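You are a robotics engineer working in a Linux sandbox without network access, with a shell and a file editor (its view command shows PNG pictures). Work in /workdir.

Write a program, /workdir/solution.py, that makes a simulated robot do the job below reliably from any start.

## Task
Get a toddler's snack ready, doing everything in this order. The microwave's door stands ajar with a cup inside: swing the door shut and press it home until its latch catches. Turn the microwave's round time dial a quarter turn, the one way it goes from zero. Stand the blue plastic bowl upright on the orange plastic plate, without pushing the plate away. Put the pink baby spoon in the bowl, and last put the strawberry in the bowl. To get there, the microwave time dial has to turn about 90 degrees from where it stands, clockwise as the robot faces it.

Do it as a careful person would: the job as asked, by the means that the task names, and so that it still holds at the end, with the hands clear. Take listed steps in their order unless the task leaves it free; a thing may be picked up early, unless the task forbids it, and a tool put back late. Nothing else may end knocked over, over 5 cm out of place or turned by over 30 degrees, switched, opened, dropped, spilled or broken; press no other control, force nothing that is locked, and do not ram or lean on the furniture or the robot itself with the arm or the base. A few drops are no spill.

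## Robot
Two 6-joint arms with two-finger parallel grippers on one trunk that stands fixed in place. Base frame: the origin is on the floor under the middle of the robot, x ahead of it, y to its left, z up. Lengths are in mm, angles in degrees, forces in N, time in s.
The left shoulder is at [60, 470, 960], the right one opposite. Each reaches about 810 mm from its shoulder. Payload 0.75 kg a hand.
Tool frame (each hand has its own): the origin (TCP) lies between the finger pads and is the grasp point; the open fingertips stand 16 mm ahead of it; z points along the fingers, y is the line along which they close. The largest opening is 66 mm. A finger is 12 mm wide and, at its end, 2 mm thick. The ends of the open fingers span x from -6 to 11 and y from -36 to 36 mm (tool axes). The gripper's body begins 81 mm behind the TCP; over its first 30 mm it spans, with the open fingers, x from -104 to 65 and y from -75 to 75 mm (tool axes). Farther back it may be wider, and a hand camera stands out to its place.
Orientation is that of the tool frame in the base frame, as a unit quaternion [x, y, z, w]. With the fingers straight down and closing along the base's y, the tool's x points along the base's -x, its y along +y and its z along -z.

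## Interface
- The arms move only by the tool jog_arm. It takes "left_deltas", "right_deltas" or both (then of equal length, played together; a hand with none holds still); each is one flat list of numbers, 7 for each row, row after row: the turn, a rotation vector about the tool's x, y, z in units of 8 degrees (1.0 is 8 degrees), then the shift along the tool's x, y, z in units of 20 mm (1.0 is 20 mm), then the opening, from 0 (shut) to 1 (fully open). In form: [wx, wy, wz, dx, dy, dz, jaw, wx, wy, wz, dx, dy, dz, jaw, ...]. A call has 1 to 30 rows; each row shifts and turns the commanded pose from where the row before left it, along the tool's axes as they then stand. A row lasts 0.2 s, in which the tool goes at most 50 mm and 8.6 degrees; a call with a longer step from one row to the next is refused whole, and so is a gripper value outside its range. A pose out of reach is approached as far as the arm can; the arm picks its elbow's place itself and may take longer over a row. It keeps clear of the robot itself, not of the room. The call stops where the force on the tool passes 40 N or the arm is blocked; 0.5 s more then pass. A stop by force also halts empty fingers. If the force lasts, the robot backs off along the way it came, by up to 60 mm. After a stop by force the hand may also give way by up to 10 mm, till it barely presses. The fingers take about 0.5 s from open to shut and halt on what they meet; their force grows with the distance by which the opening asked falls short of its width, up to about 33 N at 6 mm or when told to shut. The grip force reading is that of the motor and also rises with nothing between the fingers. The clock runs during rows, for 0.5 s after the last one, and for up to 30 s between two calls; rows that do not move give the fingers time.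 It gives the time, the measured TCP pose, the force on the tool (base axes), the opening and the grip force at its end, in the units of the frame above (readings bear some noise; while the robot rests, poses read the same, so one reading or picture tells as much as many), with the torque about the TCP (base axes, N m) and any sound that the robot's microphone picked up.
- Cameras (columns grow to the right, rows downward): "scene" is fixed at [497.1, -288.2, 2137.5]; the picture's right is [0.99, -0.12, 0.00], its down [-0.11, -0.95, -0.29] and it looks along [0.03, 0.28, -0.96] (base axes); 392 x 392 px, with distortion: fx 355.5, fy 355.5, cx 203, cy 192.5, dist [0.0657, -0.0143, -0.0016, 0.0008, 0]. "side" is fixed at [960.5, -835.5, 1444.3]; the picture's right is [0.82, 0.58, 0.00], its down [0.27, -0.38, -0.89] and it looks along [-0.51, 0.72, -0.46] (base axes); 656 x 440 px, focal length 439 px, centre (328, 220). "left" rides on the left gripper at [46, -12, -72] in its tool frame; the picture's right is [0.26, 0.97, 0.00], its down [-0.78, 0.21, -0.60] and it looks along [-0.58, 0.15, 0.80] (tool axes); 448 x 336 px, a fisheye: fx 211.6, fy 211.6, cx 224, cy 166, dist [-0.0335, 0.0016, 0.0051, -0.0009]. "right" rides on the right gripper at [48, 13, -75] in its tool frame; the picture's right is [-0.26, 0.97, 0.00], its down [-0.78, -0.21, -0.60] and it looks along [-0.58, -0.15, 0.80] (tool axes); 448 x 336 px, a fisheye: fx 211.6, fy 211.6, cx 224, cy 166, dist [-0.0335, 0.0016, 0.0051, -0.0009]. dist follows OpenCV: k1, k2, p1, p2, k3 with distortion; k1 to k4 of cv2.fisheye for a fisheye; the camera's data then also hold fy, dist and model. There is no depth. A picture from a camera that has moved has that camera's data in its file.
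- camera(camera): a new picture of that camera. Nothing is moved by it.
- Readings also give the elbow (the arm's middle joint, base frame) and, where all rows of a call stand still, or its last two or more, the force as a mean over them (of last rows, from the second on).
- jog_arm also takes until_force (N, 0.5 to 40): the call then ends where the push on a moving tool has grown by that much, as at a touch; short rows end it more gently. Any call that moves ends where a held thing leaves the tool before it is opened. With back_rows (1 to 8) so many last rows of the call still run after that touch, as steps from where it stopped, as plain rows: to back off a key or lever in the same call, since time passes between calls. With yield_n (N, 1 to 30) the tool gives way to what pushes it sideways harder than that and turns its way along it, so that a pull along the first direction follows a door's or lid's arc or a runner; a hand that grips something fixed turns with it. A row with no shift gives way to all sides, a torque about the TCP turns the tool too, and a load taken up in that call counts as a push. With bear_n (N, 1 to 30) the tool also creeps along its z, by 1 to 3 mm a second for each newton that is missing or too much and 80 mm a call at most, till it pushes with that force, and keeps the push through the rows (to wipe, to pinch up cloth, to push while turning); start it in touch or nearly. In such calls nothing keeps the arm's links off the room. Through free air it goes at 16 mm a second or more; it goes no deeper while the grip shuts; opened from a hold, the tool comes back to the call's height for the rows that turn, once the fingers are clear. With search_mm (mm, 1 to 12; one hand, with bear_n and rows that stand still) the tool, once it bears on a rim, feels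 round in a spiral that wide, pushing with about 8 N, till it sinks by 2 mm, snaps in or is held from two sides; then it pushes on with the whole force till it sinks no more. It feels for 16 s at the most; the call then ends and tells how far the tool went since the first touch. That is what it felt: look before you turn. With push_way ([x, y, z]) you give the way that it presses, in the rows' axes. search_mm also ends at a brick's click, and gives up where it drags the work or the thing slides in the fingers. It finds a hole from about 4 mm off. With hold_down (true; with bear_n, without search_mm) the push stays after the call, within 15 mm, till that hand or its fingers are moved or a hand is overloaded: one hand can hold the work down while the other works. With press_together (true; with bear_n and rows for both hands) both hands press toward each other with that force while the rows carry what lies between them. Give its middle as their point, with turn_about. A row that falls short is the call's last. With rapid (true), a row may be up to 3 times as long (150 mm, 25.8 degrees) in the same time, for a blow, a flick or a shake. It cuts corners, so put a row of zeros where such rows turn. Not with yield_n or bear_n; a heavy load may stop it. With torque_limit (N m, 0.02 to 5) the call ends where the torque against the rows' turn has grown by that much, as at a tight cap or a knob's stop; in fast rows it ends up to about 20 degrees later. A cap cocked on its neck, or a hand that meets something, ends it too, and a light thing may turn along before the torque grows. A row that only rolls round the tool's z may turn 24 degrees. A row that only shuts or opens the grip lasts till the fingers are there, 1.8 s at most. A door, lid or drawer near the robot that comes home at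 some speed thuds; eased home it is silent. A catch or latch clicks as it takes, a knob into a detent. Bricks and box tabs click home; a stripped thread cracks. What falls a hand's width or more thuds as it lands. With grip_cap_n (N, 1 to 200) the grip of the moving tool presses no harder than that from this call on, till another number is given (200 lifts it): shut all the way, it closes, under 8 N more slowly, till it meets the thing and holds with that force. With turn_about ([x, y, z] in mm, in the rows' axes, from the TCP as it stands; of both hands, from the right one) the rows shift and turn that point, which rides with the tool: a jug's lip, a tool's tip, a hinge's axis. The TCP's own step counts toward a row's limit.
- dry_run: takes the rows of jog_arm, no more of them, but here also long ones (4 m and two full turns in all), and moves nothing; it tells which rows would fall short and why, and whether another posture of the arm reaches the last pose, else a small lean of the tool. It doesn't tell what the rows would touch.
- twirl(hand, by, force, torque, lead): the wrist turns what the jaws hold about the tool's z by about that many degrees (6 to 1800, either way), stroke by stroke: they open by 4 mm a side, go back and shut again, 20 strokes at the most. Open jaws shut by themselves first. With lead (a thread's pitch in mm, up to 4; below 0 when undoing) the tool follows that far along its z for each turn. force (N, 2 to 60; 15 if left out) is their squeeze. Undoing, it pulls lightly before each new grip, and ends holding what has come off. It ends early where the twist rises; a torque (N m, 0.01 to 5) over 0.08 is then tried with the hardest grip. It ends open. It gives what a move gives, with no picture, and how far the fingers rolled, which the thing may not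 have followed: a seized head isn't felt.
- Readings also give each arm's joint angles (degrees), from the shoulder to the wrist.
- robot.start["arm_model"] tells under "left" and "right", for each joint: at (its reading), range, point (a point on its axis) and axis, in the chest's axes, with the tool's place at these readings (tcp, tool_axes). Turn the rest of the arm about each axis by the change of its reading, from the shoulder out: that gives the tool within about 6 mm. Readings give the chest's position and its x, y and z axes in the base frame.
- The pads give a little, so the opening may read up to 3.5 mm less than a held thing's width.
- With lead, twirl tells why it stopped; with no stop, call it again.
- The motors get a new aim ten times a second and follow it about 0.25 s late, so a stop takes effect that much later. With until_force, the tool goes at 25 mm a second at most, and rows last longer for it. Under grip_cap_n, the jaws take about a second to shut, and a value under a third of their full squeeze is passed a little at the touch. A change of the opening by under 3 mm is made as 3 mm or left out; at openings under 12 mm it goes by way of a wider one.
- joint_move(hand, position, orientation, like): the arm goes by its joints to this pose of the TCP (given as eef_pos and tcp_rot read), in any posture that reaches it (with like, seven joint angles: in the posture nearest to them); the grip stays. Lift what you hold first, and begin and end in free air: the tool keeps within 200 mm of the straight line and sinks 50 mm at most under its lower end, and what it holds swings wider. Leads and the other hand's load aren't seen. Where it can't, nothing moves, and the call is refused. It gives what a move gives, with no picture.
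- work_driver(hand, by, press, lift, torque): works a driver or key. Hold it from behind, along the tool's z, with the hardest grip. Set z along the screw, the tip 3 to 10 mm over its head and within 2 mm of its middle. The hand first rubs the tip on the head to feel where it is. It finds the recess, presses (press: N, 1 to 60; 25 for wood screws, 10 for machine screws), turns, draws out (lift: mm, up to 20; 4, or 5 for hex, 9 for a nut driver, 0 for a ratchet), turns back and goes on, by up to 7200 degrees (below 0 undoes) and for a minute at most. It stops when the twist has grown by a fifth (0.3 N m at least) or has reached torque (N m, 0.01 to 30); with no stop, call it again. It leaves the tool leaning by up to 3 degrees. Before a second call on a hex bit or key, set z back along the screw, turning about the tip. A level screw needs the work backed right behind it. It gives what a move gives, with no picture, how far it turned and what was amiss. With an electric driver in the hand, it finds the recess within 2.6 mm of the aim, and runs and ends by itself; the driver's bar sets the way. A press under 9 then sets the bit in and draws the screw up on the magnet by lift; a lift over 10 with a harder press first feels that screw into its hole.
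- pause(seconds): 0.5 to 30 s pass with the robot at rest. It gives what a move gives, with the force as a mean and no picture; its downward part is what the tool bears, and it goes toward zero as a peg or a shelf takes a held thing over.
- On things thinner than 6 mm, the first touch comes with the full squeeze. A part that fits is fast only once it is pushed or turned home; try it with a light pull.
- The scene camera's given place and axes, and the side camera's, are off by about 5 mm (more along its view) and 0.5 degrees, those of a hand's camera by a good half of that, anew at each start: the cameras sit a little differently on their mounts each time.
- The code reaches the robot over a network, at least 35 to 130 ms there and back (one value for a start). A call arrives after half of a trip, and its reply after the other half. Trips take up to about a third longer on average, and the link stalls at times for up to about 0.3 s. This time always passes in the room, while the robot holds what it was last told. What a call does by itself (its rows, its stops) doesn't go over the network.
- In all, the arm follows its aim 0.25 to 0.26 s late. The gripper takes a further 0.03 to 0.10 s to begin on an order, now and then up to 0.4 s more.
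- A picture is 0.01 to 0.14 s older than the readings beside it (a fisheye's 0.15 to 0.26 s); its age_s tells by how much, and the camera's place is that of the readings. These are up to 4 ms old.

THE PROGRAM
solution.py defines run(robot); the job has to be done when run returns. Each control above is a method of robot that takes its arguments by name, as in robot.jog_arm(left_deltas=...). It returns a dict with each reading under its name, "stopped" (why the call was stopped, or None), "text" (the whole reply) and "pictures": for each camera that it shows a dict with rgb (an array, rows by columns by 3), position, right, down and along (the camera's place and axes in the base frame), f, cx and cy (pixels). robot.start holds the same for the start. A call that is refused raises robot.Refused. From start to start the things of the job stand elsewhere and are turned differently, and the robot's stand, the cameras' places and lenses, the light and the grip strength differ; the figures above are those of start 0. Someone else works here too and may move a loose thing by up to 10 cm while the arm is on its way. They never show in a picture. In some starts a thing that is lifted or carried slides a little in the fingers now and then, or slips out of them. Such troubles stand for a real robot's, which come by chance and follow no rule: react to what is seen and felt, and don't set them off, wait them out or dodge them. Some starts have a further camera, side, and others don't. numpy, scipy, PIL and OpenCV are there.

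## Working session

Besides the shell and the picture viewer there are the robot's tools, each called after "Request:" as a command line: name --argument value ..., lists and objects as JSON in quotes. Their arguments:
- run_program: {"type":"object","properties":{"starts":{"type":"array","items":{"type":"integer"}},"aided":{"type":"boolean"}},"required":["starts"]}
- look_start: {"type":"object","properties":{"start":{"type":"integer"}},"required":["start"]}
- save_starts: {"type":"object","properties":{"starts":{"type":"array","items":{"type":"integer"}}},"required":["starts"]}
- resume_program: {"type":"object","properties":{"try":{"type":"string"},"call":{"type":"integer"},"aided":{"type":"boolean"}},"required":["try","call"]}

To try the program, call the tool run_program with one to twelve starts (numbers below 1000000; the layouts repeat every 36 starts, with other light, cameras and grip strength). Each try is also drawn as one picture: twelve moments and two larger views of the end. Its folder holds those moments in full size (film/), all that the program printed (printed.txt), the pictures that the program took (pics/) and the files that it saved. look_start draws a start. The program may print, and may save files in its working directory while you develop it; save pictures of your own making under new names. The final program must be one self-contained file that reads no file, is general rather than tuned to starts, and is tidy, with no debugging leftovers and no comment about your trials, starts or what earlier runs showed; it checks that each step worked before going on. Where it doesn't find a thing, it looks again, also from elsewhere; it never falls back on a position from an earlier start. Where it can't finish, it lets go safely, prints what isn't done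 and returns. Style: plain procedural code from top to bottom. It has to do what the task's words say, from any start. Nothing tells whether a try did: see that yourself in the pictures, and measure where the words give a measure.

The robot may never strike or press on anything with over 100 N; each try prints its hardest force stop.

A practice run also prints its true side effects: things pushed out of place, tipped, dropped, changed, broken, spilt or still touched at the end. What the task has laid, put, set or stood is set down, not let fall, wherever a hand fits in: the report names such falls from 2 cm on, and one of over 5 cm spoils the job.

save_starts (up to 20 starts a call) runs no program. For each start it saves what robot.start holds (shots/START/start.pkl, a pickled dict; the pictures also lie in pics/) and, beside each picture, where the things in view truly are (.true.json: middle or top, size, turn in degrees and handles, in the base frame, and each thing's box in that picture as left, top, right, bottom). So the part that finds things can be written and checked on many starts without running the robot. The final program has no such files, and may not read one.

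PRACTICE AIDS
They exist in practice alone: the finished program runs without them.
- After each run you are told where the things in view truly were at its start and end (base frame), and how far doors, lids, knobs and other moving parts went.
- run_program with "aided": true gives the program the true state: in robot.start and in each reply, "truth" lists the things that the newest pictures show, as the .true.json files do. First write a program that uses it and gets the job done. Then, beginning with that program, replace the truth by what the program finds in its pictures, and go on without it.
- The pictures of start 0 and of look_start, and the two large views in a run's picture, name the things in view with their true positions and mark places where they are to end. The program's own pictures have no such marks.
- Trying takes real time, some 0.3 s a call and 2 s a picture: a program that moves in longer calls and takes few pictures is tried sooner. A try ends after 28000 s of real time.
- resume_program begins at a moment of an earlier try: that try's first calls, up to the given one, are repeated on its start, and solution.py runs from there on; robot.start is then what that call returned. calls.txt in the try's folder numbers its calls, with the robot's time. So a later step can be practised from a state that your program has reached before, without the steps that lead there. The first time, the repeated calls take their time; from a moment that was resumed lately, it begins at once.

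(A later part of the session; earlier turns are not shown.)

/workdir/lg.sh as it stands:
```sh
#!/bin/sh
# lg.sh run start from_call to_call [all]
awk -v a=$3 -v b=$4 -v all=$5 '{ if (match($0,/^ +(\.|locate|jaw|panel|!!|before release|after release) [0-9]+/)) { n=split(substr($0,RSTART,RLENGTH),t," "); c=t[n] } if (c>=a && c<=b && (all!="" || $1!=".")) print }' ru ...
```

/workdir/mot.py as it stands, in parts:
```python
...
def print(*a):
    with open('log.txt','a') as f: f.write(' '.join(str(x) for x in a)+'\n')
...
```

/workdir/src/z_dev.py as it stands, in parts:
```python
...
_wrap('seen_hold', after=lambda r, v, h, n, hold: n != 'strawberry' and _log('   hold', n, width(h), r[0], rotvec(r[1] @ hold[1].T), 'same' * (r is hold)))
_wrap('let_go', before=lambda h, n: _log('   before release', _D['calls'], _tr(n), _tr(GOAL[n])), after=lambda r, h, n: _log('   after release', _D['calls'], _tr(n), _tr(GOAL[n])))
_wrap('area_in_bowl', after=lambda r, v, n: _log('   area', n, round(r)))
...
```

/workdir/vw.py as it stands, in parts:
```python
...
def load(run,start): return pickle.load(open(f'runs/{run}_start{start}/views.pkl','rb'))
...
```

View /workdir/runs/012_start91/film.png

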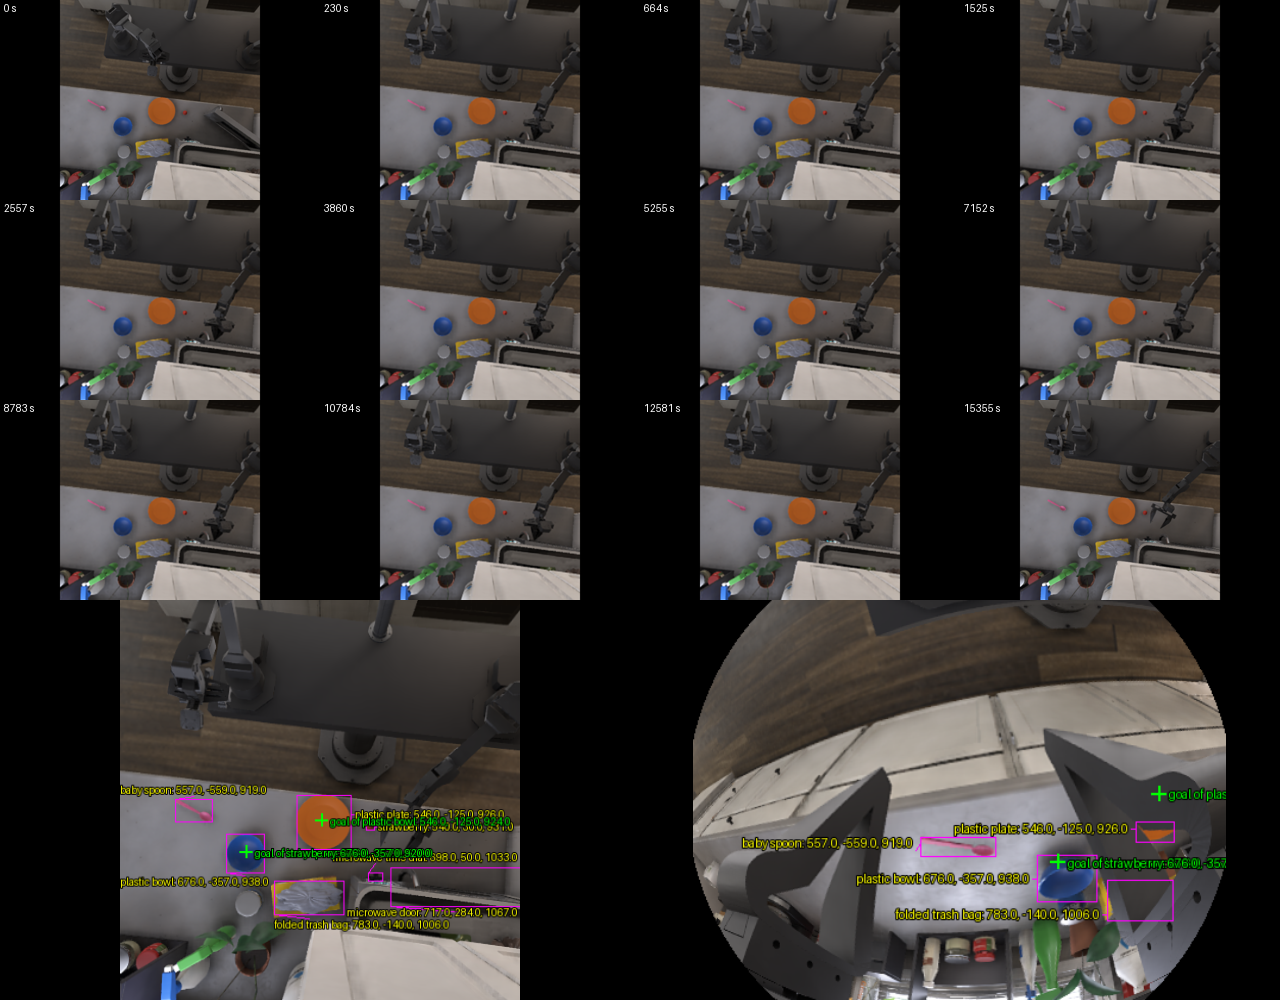

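```bash
cd /workdir; W=170 ./lg.sh 012 92 9 22 a; echo ...;  W=170 ./lg.sh 012 92 23 100 a | grep -v "creep\|press_door" | sed -n 1,62p; grep -n "!!" runs/012_start102/log.txt | cut -c1-60
```

```text
 . 9 shut_door l [595.3 233.4 1099.6] err [0.3 -0.7 0.4] F [-12.0, 7.7, -3.8] w 0.0 J [28, 8, 0, 92, -36, 21, 40] d 463 b [0.1 -0.1]
 . 10 shut_door l [641.7 216.6 1098.6] err [-0.9 -0.4 -0.6] F [-14.0, 9.5, -4.5] w 0.0 J [30, 19, 0, 77, -42, 29, 48] d 510 b [-0.1 -0.5]
 . 11 shut_door l [672.2 210.9 1100.1] err [-0.1 0.1 0.9] F [-17.4, 10.6, -6.8] w 0.0 J [30, 26, 0, 64, -42, 35, 48] d 541 b [-0. -0.2]
 . 12 shut_door l [689.2 206.8 1100.4] err [-0.7 -1.8 1.2] F [-19.8, 11.1, -6.6] w 0.0 J [30, 31, 0, 57, -42, 38, 48] d 557 b [-0.2 -0.5]
 . 13 press_door l [693.7 210.1 1098.6] err [1.5 2.6 -0.5] F [-20.2, 13.9, -6.3] w 0.0 J [31, 33, 0, 53, -44, 43, 50] d 566 b [0.1 0.2]
 . 14 press_door l [695.5 206.7 1099.1] err [-1.2 -0.8 -0.1] F [-18.4, 11.7, -4.4] w 0.0 J [31, 34, 0, 52, -43, 42, 49] d 567 b [-0.1 -0.3]
 . 15 press_door l [697.9 206. 1098.9] err [-0.6 -1.4 -0.2] F [-22.8, 13.1, -7.6] w 0.0 J [31, 34, 0, 51, -43, 42, 49] d 569 b [-0.2 -0.5]
 . 16 press_door l [700. 205.7 1098.6] err [-1. -1.7 -0.5] F [-21.1, 11.1, -5.6] w 0.0 J [31, 35, 0, 49, -42, 44, 48] d 572 b [0. -0.1]
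 !! 17 jog_arm ['heard: click'] 
 . 17 press_door l [703.9 209.3 1100.2] err [0.9 1.9 1. ] F [-20.4, 11.9, -5.7] w 0.0 J [30, 36, 0, 48, -42, 43, 47] d 574 b [0.2 0.4]
 pressed 0 [0.1 -0. 0.3] True [-8.7 1.9 1. ] Tdoor=0.0
 . 18 <genexpr> l [663.4 211.3 1097.8] err [0.7 3.8 -1.3] F [20.6, -13.3, 3.6] w 0.0 J [32, 26, 0, 65, -49, 40, 57] d 540 b [-0.1 -0.5]
 . 19 shut_door l [583.9 164.8 1083.7] err [1.2 -1.6 -0.5] F [14.8, -11.8, 0.2] w 0.0 J [42, 16, 0, 87, -74, 35, 85] d 477 b [0.1 0. ]
 . 20 reach l [622.5 95.2 1027.9] err [-2.2 -3.3 -0.7] F [-12.8, 7.7, 2.4] w 0.0 J [40, 29, 0, 85, -125, 23, 131] d 484 b [0.1 -0.2]
 . 21 reach l [625.3 98.5 1029.2] err [0.6 0.1 0.6] F [-0.6, 0.1, -7.3] w 0.0 J [39, 29, 0, 85, -124, 23, 130] d 485 b [0.1 -0.2]
 jaw 22 66 w 65.8 grip 0.0
...
 panel 23 (([715.3, 63.3, 1031.6]), ([0. , -0. , -2.5])) 2.0
 door 7.9 Tdoor=0.0
 . 24 shut_door l [584.7 165.5 1090.8] err [-0.6 2.2 -0.7] F [1.6, 0.4, -7.5] w 0.0 J [42, 16, 0, 86, -72, 36, 83] d 481 b [-0.1 -0.2]
 . 25 shut_door l [643.9 212.4 1107. ] err [-1.4 -1.5 0.4] F [-15.2, 9.8, -6.4] w 0.0 J [30, 19, 0, 74, -40, 31, 46] d 517 b [-0.3 -0.8]
 . 26 shut_door l [675.3 208.1 1106.9] err [0.3 0.4 0.3] F [-18.0, 11.2, -7.3] w 0.0 J [30, 27, 0, 62, -40, 37, 46] d 548 b [-0.2 -0.5]
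 . 27 shut_door l [692.7 205.7 1106.5] err [0.2 0.2 -0.1] F [-20.1, 13.2, -7.3] w 0.0 J [30, 32, 0, 53, -40, 40, 45] d 565 b [-0.2 -0.3]
 !! 33 jog_arm [] stopped in row 3 (left hand):  at 40 N 
 !! 35 jog_arm [] stopped in row 2 (left hand):  at 40 N 
 !! 36 jog_arm [] stopped in row 2 (left hand):  at 40 N 
 !! 37 jog_arm [] stopped in row 2 (left hand):  at 40 N 
 !! 38 jog_arm [] stopped in row 2 (left hand):  at 40 N 
 !! 39 jog_arm [] stopped in row 2 (left hand):  at 40 N 
 !! 40 jog_arm [] stopped in row 2 (left hand):  at 40 N 
 !! 41 jog_arm [] stopped in row 2 (left hand):  at 47 N 
 pressed 13 [-0.3 2. 0.7] False [-7.4 -1.7 2.6] Tdoor=-0.0
 . 42 <genexpr> l [666.5 205.9 1103.6] err [1.2 1.6 -3. ] F [20.5, -13.6, 4.5] w 0.0 J [33, 28, 0, 62, -47, 42, 54] d 548 b [0.2 -0.1]
 . 43 shut_door l [585.7 163.8 1090.8] err [0.5 0.5 -0.7] F [15.0, -12.1, 1.3] w 0.0 J [42, 16, 0, 86, -73, 36, 83] d 482 b [0.2 -0.4]
 . 44 reach l [629.5 98.9 1037.1] err [-0.3 -2.5 1.1] F [-15.1, 9.5, 0.1] w 0.0 J [37, 28, 0, 84, -135, 18, 139] d 486 b [0.4 -0. ]
 jaw 45 66 w 66.0 grip 0.0
 panel 46 (([715.4, 62.4, 1032.5]), ([0.4, 0.3, -2.3])) 1.8
 door -0.3 Tdoor=0.0
# shut_door [] True call 46 t 73.2
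 . 47 reach l [630.8 102. 1035.5] err [0.8 1.5 -1.5] F [15.3, -8.9, -4.7] w 66.0 J [37, 28, 0, 85, -133, 18, 136] d 486 b [0.4 -0. ]
 panel 48 (([715.7, 62.9, 1032.8]), ([0.3, 0.1, -2.5])) 2.0
 dial -5 Tdial=0.0
 . 49 reach l [665.7 78.9 1041.6] err [0.2 1.6 2. ] F [-14.4, 10.5, 1.8] w 25.9 J [38, 37, 0, 70, -111, 17, 120] d 529 b [0.1 -0.2]
 . 50 reach l [665.6 77.6 1039.8] err [0.1 0.3 0.2] F [-14.1, 10.0, 2.2] w 25.9 J [38, 37, 0, 69, -110, 17, 118] d 529 b [0.1 -0.2]
 . 51 reach l [683.7 66.3 1036. ] err [-2. -3. 0.2] F [-15.4, 9.0, 3.8] w 25.9 J [37, 42, 0, 61, -100, 16, 108] d 549 b [0.1 -0.2]
 . 52 reach l [686.2 69.3 1035.6] err [0.5 -0.1 -0.2] F [-14.0, 8.3, 4.1] w 25.9 J [37, 42, 0, 61, -100, 15, 109] d 549 b [0.1 -0.2]
 . 58 turn_dial l [697.7 64.7 1033.7] err [1.5 -0.5 -0.2] F [15.6, -11.7, -8.4] w 25.9 J [36, 45, 0, 56, -93, 14, 101] d 560 b [0.3 0.1]
 jaw 59 0 w 13.4 grip 11.9
 . 60 turn_dial l [693.8 62.1 1032.7] err [-2.4 -3.1 -1.2] F [-14.8, 5.3, 6.1] w 10.6 J [38, 45, 0, 57, -94, 16, 8] d 559 b [0.3 0.1]
 jaw 61 30 w 30.2 grip 0.0
 . 68 <genexpr> l [642. 86.7 1043.4] err [0.8 -0.2 -0.7] F [16.3, -10.7, -3.9] w 30.2 J [39, 32, 0, 78, -117, 20, 34] d 507 b [0.6 0.1]
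 . 69 reach l [628.1 99.1 1036.9] err [-2.1 -1.8 -0.4] F [14.8, -9.9, -5.8] w 30.2 J [37, 28, 0, 85, -132, 18, 136] d 486 b [0.5 0.1]
 jaw 70 66 w 66.0 grip 0.1
 panel 71 (([715.6, 62.8, 1032.4]), ([0.3, 0.2, -2.3])) 2.2
 dial 74 Tdial=76.5
 . 72 reach l [666.8 79.9 1041.6] err [1.4 2.5 2.4] F [-14.3, 11.1, 2.3] w 25.9 J [38, 37, 0, 70, -112, 17, 42] d 529 b [0.3 0.1]
 . 73 reach l [665.7 77.2 1039.8] err [0.3 -0.2 0.6] F [-12.0, 9.3, 2.7] w 25.9 J [38, 37, 0, 69, -111, 18, 41] d 529 b [0.4 0.1]
 . 74 reach l [684.2 67.3 1037.5] err [-1.4 -2.1 2.1] F [-15.9, 9.3, 3.6] w 25.9 J [38, 42, 0, 61, -101, 16, 31] d 549 b [0.3 0.3]
 . 75 reach l [686. 69.2 1035. ] err [0.4 -0.2 -0.5] F [1.1, -2.4, 3.4] w 25.9 J [37, 42, 0, 61, -102, 16, 31] d 549 b [0.3 0.3]
 jaw 82 0 w 15.6 grip 10.5
 . 83 turn_dial l [700.3 60.2 1032. ] err [-1.8 -2.6 -0.4] F [19.4, -17.0, -3.6] w 12.5 J [37, 46, 0, 54, -91, 15, 4] d 564 b [0.2 0.5]
 jaw 84 30 w 29.3 grip 0.0
 . 92 <genexpr> l [647.1 84.4 1042. ] err [-0.1 -0.3 -0.6] F [17.9, -11.7, -3.9] w 29.5 J [38, 33, 0, 76, -115, 18, 29] d 512 b [0.4 -0. ]
 . 93 reach l [629.5 100.2 1036. ] err [-0.6 -0.7 -0.9] F [13.6, -8.1, -5.3] w 29.5 J [37, 28, 0, 84, -133, 18, 137] d 486 b [0.4 0.1]
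 jaw 94 66 w 65.5 grip 0.1
 panel 95 (([715.5, 62.8, 1033. ]), ([0.3, 0.1, -2.3])) 1.9
 dial 90 Tdial=91.4
# turn_dial [] True call 95 t 145.7
 . 96 reach l [274.7 471. 1143.1] err [-0.3 1. -1.9] F [-0.4, 0.2, -8.9] w 65.5 J [0, -24, 0, 94, 0, 109, 0] d 454 b [-0.2 0.1]
 locate 97 plate fixed (([588.1, -230.5, 907.1]), -17, ([-0., 0., 0.])) Tplate=[591.0, -224.0, 926.0] yaw 86.0 tilt 0 z[915.0, 937.0] 0.0
 locate 97 bowl fixed (([675.5, -420.8, 906.6]), 33, ([0., 0., 0.])) Tbowl=[680.0, -414.0, 938.0] yaw 82.0 tilt 0 z[915.0, 961.0] 0.0
# served 0 off 209 shift [0. 0. 0.] counter 906 call 97 t 152.1
 locate 98 spoon fixed (([488.6, -405.2, 906.2]), -47, ([0., -0., 0.])) Tspoon=[495.0, -400.0, 919.0] yaw -137.0 tilt 0 z[915.0, 923.0] 0.1
 locate 98 strawberry fixed (([537.1, 25.1, 906.1]), 95, ([0., 0., 0.])) Tstrawberry=[540.0, 30.0, 931.0] yaw -90.0 tilt 0 z[915.0, 948.0] 0.0
 plan_pick bowl ('right', ([-51.5, 0. , 27. ]), 'tilt 21 toward 0', ([625.8, -407.5, 933.6]), 'tilt 21 toward -15', 529) 0.2
 . 99 reach r [600.4 -401.9 1049.6] err [0.6 -1.4 -4. ] F [-23.4, -6.7, -10.9] w 66.0 J [11, 25, 0, 56, -10, 80, -63] d 559 b [0.4 -0.2]
 locate 100 bowl hand (([675.2, -417.2, 909.3]), 33, ([-3.8, 2.3, 0. ])) Tbowl=[680.0, -414.0, 938.0] yaw 82.0 tilt 0 z[915.0, 961.0] 0.1
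 plan_pick bowl ('right', ([-51.5, 0. , 27. ]), 'tilt 21 toward 0', ([625.5, -403.9, 936.3]), 'tilt 21 toward -15', 531) 0.2
18:   !! 18 jog_arm [] stopped in row 3 (left hand): the for
37:   !! 34 jog_arm [] stopped in row 3 (left hand): the for
39:   !! 35 jog_arm [] stopped in row 2 (left hand): the for
40:   !! 37 jog_arm [] stopped in row 2 (left hand): the for
41:   !! 39 jog_arm [] stopped in row 2 (left hand): the for
42:   !! 40 jog_arm [] stopped in row 2 (left hand): the for
43:   !! 41 jog_arm [] stopped in row 2 (left hand): the for
44:   !! 42 jog_arm ['heard: click'] stopped in row 2 (left 
```

```bash
cd /workdir; for s in 74 84 97 104 105 106 101 85 93 92 102; do echo "== $s"; grep -E "^#|!!|pressed|None|door|dial |before release" runs/012_start$s/log.txt | sed -e 's/array//g; s/  */ /g; s/\[ /[/g; s/(the readings are from.*//; s/the force on the tool passed its limit//' | grep -v "^ \." | grep -v "# pick.*True\|# served\|# shut\|# turn\|stopped in row . (left hand):  at 40" | sed -e 's/before release//; s/z\[[^]]*\]//g; s/\.0//g; s/yaw -\?[0-9]*//g'| cut -c1-100; done
```

```text
== 74
 pressed 0 [0.2 0.4 -0.1] False [-16.3 -0.4 -0.1] Tdoor=1.9
 door 2 Tdoor=2.6
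 pressed 13 [0.2 0.8 0.4] True [-14.1 2. -1.4] Tdoor=0
 door -0.4 Tdoor=0
 dial -1 Tdial=0
 dial 87 Tdial=88.5
  101 Tbowl=[595, -57, 939]  tilt 2  Tplate=[607, 92, 926]  tilt 0 
  148 Tbowl=[607, 96, 947]  tilt 5  Tplate=[607, 92, 926]  tilt 0 
  197 Tspoon=[576, -401, 919]  tilt 0  Tbowl=[606, 95, 944]  tilt 0 
  247 Tspoon=[577, -53, 919]  tilt 0  Tbowl=[606, 95, 944]  tilt 0 
  295 Tspoon=[568, 100, 982]  tilt 6  Tbowl=[606, 95, 944]  tilt 0 
  342 Tstrawberry=[619, 100, 958]  tilt 4  Tbowl=[606, 99, 944]  tilt 0 
== 84
 !! 17 jog_arm ['heard: click'] 
 pressed 0 [0. 0.1 -0.5] True [-8.6 -4.2 -3.2] Tdoor=0
 door -0.6 Tdoor=0
 dial -2 Tdial=0
 dial 93 Tdial=95.3
  85 Tbowl=[567, -87, 947]  tilt 6  Tplate=[572, -81, 926]  tilt 0 
  136 Tspoon=[595, -70, 965]  tilt 24  Tbowl=[566, -87, 944]  tilt 0 
  183 Tstrawberry=[504, 49, 932]  tilt 0  Tbowl=[566, -87, 944]  tilt 0 
  230 Tstrawberry=[559, -100, 955]  tilt 11  Tbowl=[566, -87, 944]  tilt 0 
== 97
 !! 17 jog_arm ['heard: click'] 
 pressed 0 [0.1 -0. 0.6] True [-4.9 3.8 -2.4] Tdoor=0
 door -0.5 Tdoor=0
 dial 1 Tdial=0
 dial 87 Tdial=89.6
  86 Tbowl=[545, -42, 941]  tilt 6  Tplate=[589, 110, 926]  tilt 0 
  136 Tbowl=[586, 106, 945]  tilt 2  Tplate=[589, 110, 926]  tilt 0 
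  182 Tspoon=[511, -60, 919]  tilt 2  Tbowl=[587, 107, 944]  tilt 0 
  228 Tspoon=[557, 124, 966]  tilt 26  Tbowl=[587, 107, 944]  tilt 0 
  278 Tstrawberry=[584, 122, 962]  tilt 4  Tbowl=[586, 106, 944]  tilt 0 
== 104
 !! 16 jog_arm ['heard: click'] 
 pressed 0 [0. -0.1 0.4] True [-8.4 4. -0.4] Tdoor=0
 door -0.4 Tdoor=0
 dial -1 Tdial=0
 dial 90 Tdial=89.2
  95 Tbowl=[561, 112, 947]  tilt 6  Tplate=[564, 106, 926]  tilt 0 
  142 Tspoon=[510, -68, 919]  tilt 2  Tbowl=[558, 114, 944]  tilt 0 
  189 Tspoon=[531, 135, 959]  tilt 23  Tbowl=[556, 116, 946]  tilt 5 
  235 Tstrawberry=[573, 121, 956]  tilt 2  Tbowl=[557, 115, 944]  tilt 0 
== 105
 !! 16 jog_arm ['heard: click'] 
 pressed 0 [0.3 0.2 0. ] True [-8.5 0.4 -1. ] Tdoor=0
 door -0.3 Tdoor=0
 dial 0 Tdial=0
 dial 88 Tdial=89.7
  89 Tbowl=[533, -50, 940]  tilt 4  Tplate=[557, 101, 926]  tilt 0 
  141 Tbowl=[559, 104, 945]  tilt 3  Tplate=[557, 101, 926]  tilt 0 
  191 Tspoon=[503, -138, 919]  tilt 0  Tbowl=[559, 104, 944]  tilt 0 
  242 Tspoon=[532, 124, 969]  tilt 27  Tbowl=[559, 104, 944]  tilt 0 
  288 Tstrawberry=[549, 99, 963]  tilt 23  Tbowl=[558, 105, 944]  tilt 0 
== 106
 !! 16 jog_arm ['heard: click'] 
 pressed 0 [0.2 -0. -0. ] True [-8.8 -0.3 -2.2] Tdoor=0
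 door -0.4 Tdoor=0
 dial 0 Tdial=0
 dial 87 Tdial=89.1
  81 Tbowl=[587, -63, 939]  tilt 2  Tplate=[635, 83, 926]  tilt 0 
  129 Tbowl=[632, 82, 946]  tilt 3  Tplate=[636, 83, 926]  tilt 0 
 locate 171 spoon hand held None Tspoon=[563, -62, 936]  tilt 1  0.1
  181 Tspoon=[565, -63, 919]  tilt 0  Tbowl=[632, 83, 944]  tilt 0 
 locate 222 spoon hand held None Tspoon=[580, 122, 1037]  tilt 11  0.1
  230 Tspoon=[601, 99, 975]  tilt 12  Tbowl=[632, 83, 944]  tilt 0 
  278 Tstrawberry=[630, 84, 965]  tilt 10  Tbowl=[634, 82, 944]  tilt 0 
== 101
 pressed 0 [-0.1 0.4 0.2] False [-15.6 -0.4 0.2] Tdoor=2.1
 door 2.4 Tdoor=2.6
 pressed 13 [0.4 1.1 0.1] True [-8.7 -0.4 -1.3] Tdoor=0
 door -0.5 Tdoor=0
 dial -1 Tdial=0
 dial 89 Tdial=89.2
  108 Tbowl=[567, -71, 940]  tilt 3  Tplate=[607, 80, 926]  tilt 0 
  157 Tbowl=[607, 81, 945]  tilt 3  Tplate=[607, 80, 926]  tilt 0 
  210 Tspoon=[563, -400, 919]  tilt 4  Tbowl=[604, 80, 944]  tilt 0 
  256 Tspoon=[583, 60, 973]  tilt 10  Tbowl=[604, 80, 944]  tilt 0 
  300 Tstrawberry=[609, 90, 959]  tilt 1  Tbowl=[604, 81, 944]  tilt 0 
== 85
 pressed 0 [0.1 0.7 0.2] False [-13.8 3.2 -0.9] Tdoor=2.1
 door 2.2 Tdoor=2.6
 pressed 13 [0.4 1.5 -0.2] True [-7. -1. -2.2] Tdoor=0
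 door -0.4 Tdoor=0
 dial 0 Tdial=0
 dial 88 Tdial=88.9
  108 Tbowl=[589, 37, 951]  tilt 14  Tplate=[590, 50, 926]  tilt 0 
  155 Tspoon=[560, 10, 973]  tilt 10  Tbowl=[584, 31, 944]  tilt 0 
  200 Tstrawberry=[567, 43, 960]  tilt 12  Tbowl=[585, 32, 945]  tilt 1 
== 93
 !! 17 jog_arm ['heard: click'] 
 pressed 0 [-0. -0.4 -0.2] True [-5.3 -1.1 0.5] Tdoor=0
 door -0.5 Tdoor=0
 dial -1 Tdial=0
 dial 88 Tdial=88.8
  90 Tbowl=[550, 83, 950]  tilt 14  Tplate=[545, 97, 926]  tilt 0 
 locate 132 spoon hand held None Tspoon=[504, 48, 1005]  tilt 15  0
  137 Tspoon=[523, 66, 961]  tilt 14  Tbowl=[547, 80, 947]  tilt 7 
  181 Tstrawberry=[567, 91, 956]  tilt 1  Tbowl=[550, 86, 944]  tilt 0 
== 92
 !! 17 jog_arm ['heard: click'] 
 pressed 0 [0.1 -0. 0.3] True [-8.7 1.9 1. ] Tdoor=0
 door 7.9 Tdoor=0
 !! 41 jog_arm [] stopped in row 2 (left hand):  at 47 N 
 pressed 13 [-0.3 2. 0.7] False [-7.4 -1.7 2.6] Tdoor=-0
 door -0.3 Tdoor=0
 dial -5 Tdial=0
 dial 74 Tdial=76.5
 dial 90 Tdial=91.4
  134 Tbowl=[586, -222, 949]  tilt 10  Tplate=[591, -224, 926]  tilt 0 
  182 Tspoon=[609, -209, 962]  tilt 23  Tbowl=[583, -226, 944]  tilt 1 
  228 Tstrawberry=[568, -234, 956]  tilt 13  Tbowl=[583, -225, 944]  tilt 0 
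== 102
 pressed 0 [0. 0.5 0. ] False [-13.5 -3.8 -0.2] Tdoor=2
 door 2.2 Tdoor=2.6
 pressed 13 [0.1 1.5 0.1] True [-9.2 -4.4 0.1] Tdoor=0
 door -0.7 Tdoor=0
 dial 0 Tdial=0
 dial 87 Tdial=89.5
  110 Tbowl=[589, -92, 948]  tilt 9  Tplate=[594, -84, 926]  tilt 0 
  157 Tspoon=[614, -76, 963]  tilt 27  Tbowl=[587, -93, 944]  tilt 0 
  206 Tstrawberry=[510, 30, 932]  tilt 0  Tbowl=[587, -93, 944]  tilt 0 
  256 Tstrawberry=[574, -101, 957]  tilt 11  Tbowl=[587, -93, 944]  tilt 0 
```

```bash
cd /workdir; python3 - <<'EOF'
import json,glob,os,collections
d=collections.defaultdict(list)
for n in sorted(int(x) for x in os.listdir('shots')):
    for f in glob.glob(f'shots/{n}/pics/*.true.json'):
        t=[t for t in json.load(open(f))['things'] if t['name']=='microwave time dial']
        if t: d[tuple(t[0]['centre'])].append(n); break
for k in sorted(d): print(k,d[k])
EOF
ls runs/012_start92/pics | head -20; python3 - <<'EOF'
from PIL import Image
import glob
fs=sorted(glob.glob('/workdir/runs/012_start92/pics/*left.png'))
print(fs[:8])
ims=[Image.open(f).resize((672,504)) for f in fs[3:7]]
S=Image.new('RGB',(1344,1008))
for i,m in enumerate(ims): S.paste(m,(i%2*672,i//2*504))
S.save('/workdir/pics/vw.png')
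EOF
```

```text
(698.0, 49.0, 1033.0) [20]
(698.0, 50.0, 1033.0) [15, 19]
(698.0, 100.0, 1033.0) [12, 30]
(698.0, 149.0, 1033.0) [7]
(698.0, 199.0, 1033.0) [18]
(698.0, 200.0, 1033.0) [3, 5, 6, 10, 14, 16, 23, 24, 26, 27, 28, 35]
(698.0, 300.0, 1033.0) [8, 9, 11, 21, 22, 25, 32, 33]
(748.0, 149.0, 1033.0) [1]
(748.0, 250.0, 1033.0) [0, 2, 4, 13, 29, 34]
000_left.json
000_left.png
000_right.json
000_right.png
000_scene.json
000_scene.png
000_side.json
000_side.png
004_left.json
004_left.png
006_left.json
006_left.png
029_left.json
029_left.png
058_left.json
058_left.png
060_left.json
060_left.png
089_left.json
089_left.png
['/workdir/runs/012_start92/pics/000_left.png', '/workdir/runs/012_start92/pics/004_left.png', '/workdir/runs/012_start92/pics/006_left.png', '/workdir/runs/012_start92/pics/029_left.png', '/workdir/runs/012_start92/pics/058_left.png', '/workdir/runs/012_start92/pics/060_left.png', '/workdir/runs/012_start92/pics/089_left.png', '/workdir/runs/012_start92/pics/118_left.png']
```

View /workdir/pics/vw.png

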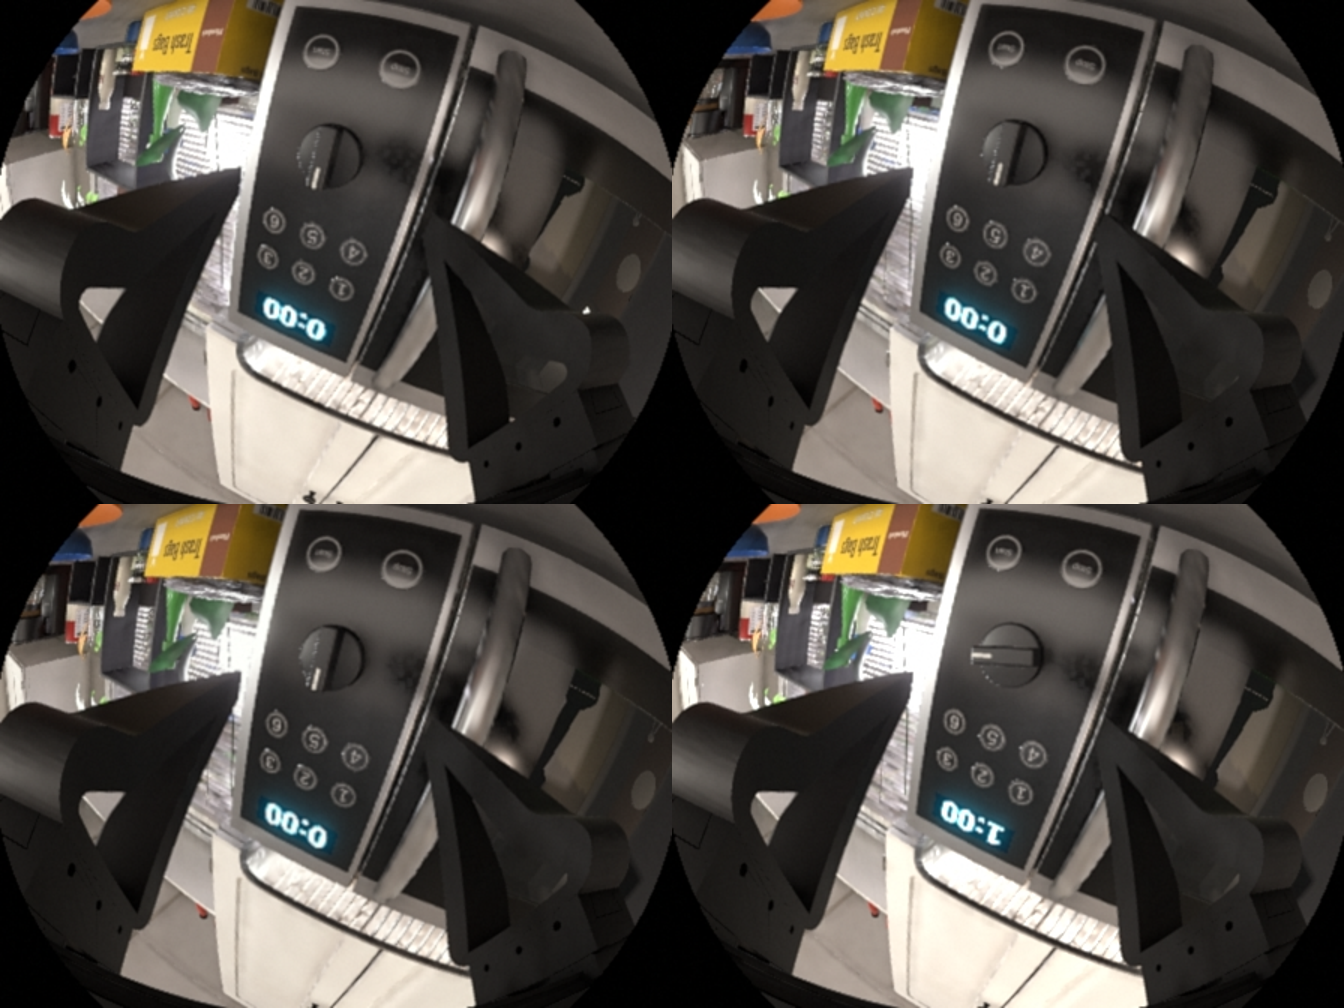

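```bash
cd /workdir; ls; wc -l src/*.py; cat build.sh; cat src/a_motion.py
```

```text
build.sh
clean.py
dev.py
e1.py
e2.py
e3.py
exp.py
lg.sh
mont.py
mot.py
obj.py
p1.py
pics
pp.pkl
runs
sheet.py
shots
solution.py
src
start0
sub.py
t1.py
t10.py
t11.py
t12.py
t13.py
t14.py
t15.py
t16.py
t17.py
t18.py
t19.py
t2.py
t20.py
t21.py
t22.py
t23.py
t24.py
t3.py
t4.py
t5.py
t6.py
t7.py
t8.py
t9.py
tab.py
vis.py
vt.pkl
vt.py
vw.py
  231 src/a_motion.py
  315 src/b_vision.py
  107 src/c_microwave.py
  455 src/d_things.py
   62 src/z_dev.py
 1170 total
#!/bin/sh
cd /workdir/src; cat a_motion.py b_vision.py c_microwave.py d_things.py > ../clean.py
if [ "$1" = final ]; then cp ../clean.py ../solution.py; else cat ../clean.py z_dev.py $1 > ../solution.py; fi
"""Gets a toddler's snack ready: shuts the microwave, turns its dial, then sets out bowl, spoon and strawberry.

The arms' readings are only roughly true, so each target is measured with the camera of the hand that goes for it.
Lengths are in mm and angles in degrees.
"""
import re

import cv2
import numpy as np
from scipy.ndimage import gaussian_filter, map_coordinates
from scipy.optimize import least_squares, minimize
from scipy.spatial.transform import Rotation

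HANDS = ('left', 'right')
SHOULDER = {'left': np.array([60., 470, 960]), 'right': np.array([60., -470, 960])}
ARM, HAND = 606, 200                    # shoulder to wrist with a straight elbow; wrist to TCP
STRETCH = 586                           # beyond this the elbow's friction reads like a collision
TIP = np.array([4., 0, 16])             # the middle of the fingertips, in the tool frame
OPEN = 66
UP = np.array([0., 0, 1])
DOWN = np.diag([-1., 1, -1])

state = {}      # the robot, its last reading, and what is known of its hands
place = {}      # where each thing was last seen: the middle of its foot, and its axes


# ---------------------------------------------------------------- moving

def rot(x, y=None, z=None):
    return Rotation.from_rotvec(np.array(x if y is None else (x, y, z), float), degrees=True).as_matrix()


def rotvec(R):
    return Rotation.from_matrix(R).as_rotvec(degrees=True)


def unit(v):
    return v / (np.linalg.norm(v, axis=-1, keepdims=True) + 1e-9)


def heading(v):
    return np.degrees(np.arctan2(v[..., 1], v[..., 0]))


def leaning(tilt, toward):
    """Tool axes that lean from straight down toward a heading, with the camera on the low side."""
    return rot(0, 0, toward) @ rot(0, 180 - tilt, 0)


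def pose(hand):
    """The fingertips' place and the tool's axes, as read."""
    R = Rotation.from_quat(state['reading'][hand + '_tcp_rot']).as_matrix()
    return state['reading'][hand + '_eef_pos'] + R @ TIP, R


def width(hand):
    return state['reading'][hand + '_width']


def wrist(hand, p, R):
    return p - R @ (TIP + HAND * UP) - SHOULDER[hand]


def arm_angles(hand, p, R):
    """The upper arm's rise and the elbow's bend at a pose."""
    w = wrist(hand, p, R)
    length = np.linalg.norm(w, axis=-1)
    half = np.arccos(np.minimum(length / ARM, 1))
    return np.degrees([np.arcsin(w[..., 2] / length) + half, 2 * half])


def in_reach(hand, p, R):
    """The place p, drawn back toward the shoulder if the arm is too short for it."""
    w = wrist(hand, p, R)
    excess = np.hypot(*w[:2]) - np.sqrt(STRETCH ** 2 - w[2] ** 2)
    return p - max(excess, 0) * unit(w * [1, 1, 0])


def lean_and_spin(hand, p, R):
    """A pose as numbers that blend without winding the wrist up: place, lean from straight down, spin."""
    axis = np.cross(-UP, R[:, 2])
    lean = unit(axis) * np.degrees(np.arctan2(np.linalg.norm(axis), -R[2, 2]))
    ahead = heading(wrist(hand, p, R))
    return np.r_[p, lean, ahead + (rotvec(rot(lean).T @ R @ DOWN)[2] - ahead + 180) % 360 - 180]


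def blended(numbers):
    return numbers[:3], rot(numbers[3:6]) @ rot(0, 0, numbers[6]) @ DOWN


def lead(hand, p, R, angles):
    """A pose with shoulder and elbow turned further by these angles."""
    w = wrist(hand, p, R)
    axis = unit(np.cross(w, UP))
    elbow = SHOULDER[hand] + rot(axis * arm_angles(hand, p, R)[1] / 2) @ unit(w) * ARM / 2
    for joint, by in ((elbow, -angles[1]), (SHOULDER[hand], angles[0])):
        p, R = joint + rot(axis * by) @ (p - joint), rot(axis * by) @ R
    return p, R


def play(hand, p, R):
    """By how much the commands of shoulder and elbow exceed their readings: turning back, and turning on."""
    out = np.hypot(*wrist(hand, p, R)[:2])
    return np.array([[-1.05 + .0023 * out, -.55], [-.35 + .0054 * out, .2]]) + state['bias'][hand]


def reset_command(hand):
    """At the start and after a stop, the arm is told to stay where it is."""
    state['bias'][hand] = np.zeros(2)
    state['command'][hand] = lead(hand, *pose(hand), [.65, .35] @ play(hand, *pose(hand)))


def jog(hand, aims, **options):
    """Commands one place, axes and opening after the other, and tells whether the hand got through them."""
    p, Q = state['command'][hand]
    tcp, rows = p - Q @ TIP, []
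    for p, R, opening in aims:
        turn, shift = rotvec(Q.T @ R), p - R @ TIP - tcp
        parts = 1 + int(max(np.linalg.norm(turn) / 8.4, np.linalg.norm(shift) / 48))
        for _ in range(parts):
            rows.append([*turn / parts / 8, *Q.T @ shift / parts / 20, opening / OPEN])
            tcp, Q = tcp + shift / parts, Q @ rot(turn / parts)
    state['command'][hand] = tcp + Q @ TIP, Q
    for i in range(0, len(rows), 30):
        state['reading'] = state['robot'].jog_arm(**{hand + '_deltas': np.ravel(rows[i:i + 30]).tolist()}, **options)
        state['clicked'] |= 'click' in state['reading']['text']
        if state['reading']['stopped']:
            reset_command(hand)
            return False
    return True


def move(hand, p, R=None, jaw=None, step=35, turn=6):
    """Takes the fingertips straight to p. The command leads shoulder and elbow by what their friction takes."""
    here, command = pose(hand), state['command'][hand]
    R = here[1] if R is None else R
    p = in_reach(hand, np.array(p, float), R)
    if jaw is not None:
        state['jaw'][hand] = jaw
    start = angles = arm_angles(hand, *here)
    lag = arm_angles(hand, *command) - start
    q, Q = lead(hand, *here, lag)
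    offset, twist = command[0] - q, command[1] @ Q.T
    pressing = np.clip(lag - play(hand, *here), [[-3], [0]], [[0], [3]])

    a, b = lean_and_spin(hand, *here), lean_and_spin(hand, p, R)
    count = 1 + int(max(np.linalg.norm(p - here[0]) / step, (np.linalg.norm((b - a)[3:6]) + abs(b[6] - a[6])) / turn))
    aims, sense = [], np.zeros(2)
    for blend in np.linspace(a, b, count + 1)[1:]:
        q, Q = blended(blend)
        change = arm_angles(hand, q, Q) - angles
        turning = abs(change) > .08
        angles, sense = angles + turning * change, np.where(turning, np.sign(change), sense)
        back, on = play(hand, q, Q) + pressing
        lag = np.where(turning, np.where(sense > 0, on, back), lag)
        q, Q = lead(hand, q, Q, lag)
        aims.append((q + offset, twist @ Q, state['jaw'][hand]))
    if not jog(hand, aims + aims[-1:]):
        return False

    angles = arm_angles(hand, *pose(hand))
    back, on = play(hand, *pose(hand))
    unforeseen = arm_angles(hand, *state['command'][hand]) - angles - np.where(sense > 0, on, back)
    state['bias'][hand] += unforeseen * (sense * (angles - start) > .15)
    return True


def reach(hand, p, R=None, jaw=None, step=35, within=1.5):
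    """Moves, and then makes up for what the soft joints fell short by."""
    R = pose(hand)[1] if R is None else R
    for _ in range(4):
        if not move(hand, p, R, jaw, step):
            return False
        if np.linalg.norm(pose(hand)[0] - in_reach(hand, p, R)) < within:
            break
    return True


def withdraw(hand, p, R=None, step=10):
    """Moves away from what the tool pressed on. The push that is left may stop the first move."""
    return any(move(hand, p, R, step=step) for _ in range(3))


def creep(hand, p, R=None, step=6, feel=np.inf):
    """Keeps close to the straight line to p by going in short moves. It ends early where the tool stays behind,
    or where the push on it grows by more than feel."""
    p0, R0 = pose(hand)
    way, pushes = unit(p - p0), []
    for q in np.linspace(p0, p, 2 + int(np.linalg.norm(p - p0) / step))[1:]:
        if not move(hand, q, R0 if R is None else R, step=4) or (q - pose(hand)[0]) @ way > step + 2:
            return False
        pushes.append(-way @ state['reading'][hand + '_contact_force'])
        if len(pushes) > 2 and pushes[-1] > max(pushes[:2]) + feel:
            return False
    return True


def touch_down(hand, depth):
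    """Lowers the tool until it no longer follows, by that depth at the most, and then eases off."""
    p, R = pose(hand)
    held_up = 0
    while held_up < 2 and pose(hand)[0][2] > p[2] - depth:
        before = pose(hand)[0][2]
        if not move(hand, [p[0], p[1], before - 3], R):
            return
        held_up = held_up + 1 if pose(hand)[0][2] > before - 1.2 else 0
    p, R = state['command'][hand]
    jog(hand, [(p + 3 * held_up * UP, R, state['jaw'][hand])])


def set_jaw(hand, opening, rows=3, **options):
    openings = np.linspace(min(width(hand), OPEN), opening, rows + 1)[1:].clip(0)
    state['jaw'][hand] = opening
    return jog(hand, [(*state['command'][hand], o) for o in [*openings, opening, opening]], **options)


def travel(hand, p, R, jaw=None):
    """Takes an empty hand to a pose by way of free air, above everything on the counter."""
    here = pose(hand)[0]
    safe = state['counter'] + 130
    if here[2] < safe - 25:
        move(hand, [here[0], here[1], safe])
    if p[2] < safe - 25:
        move(hand, [p[0], p[1], safe], R, jaw)
    return reach(hand, p, R, jaw, within=6)


def park(hand):
    p = SHOULDER[hand] + [215, 0, 185]
    if np.linalg.norm(pose(hand)[0] - p) > 60:
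        travel(hand, p, DOWN, OPEN)
```

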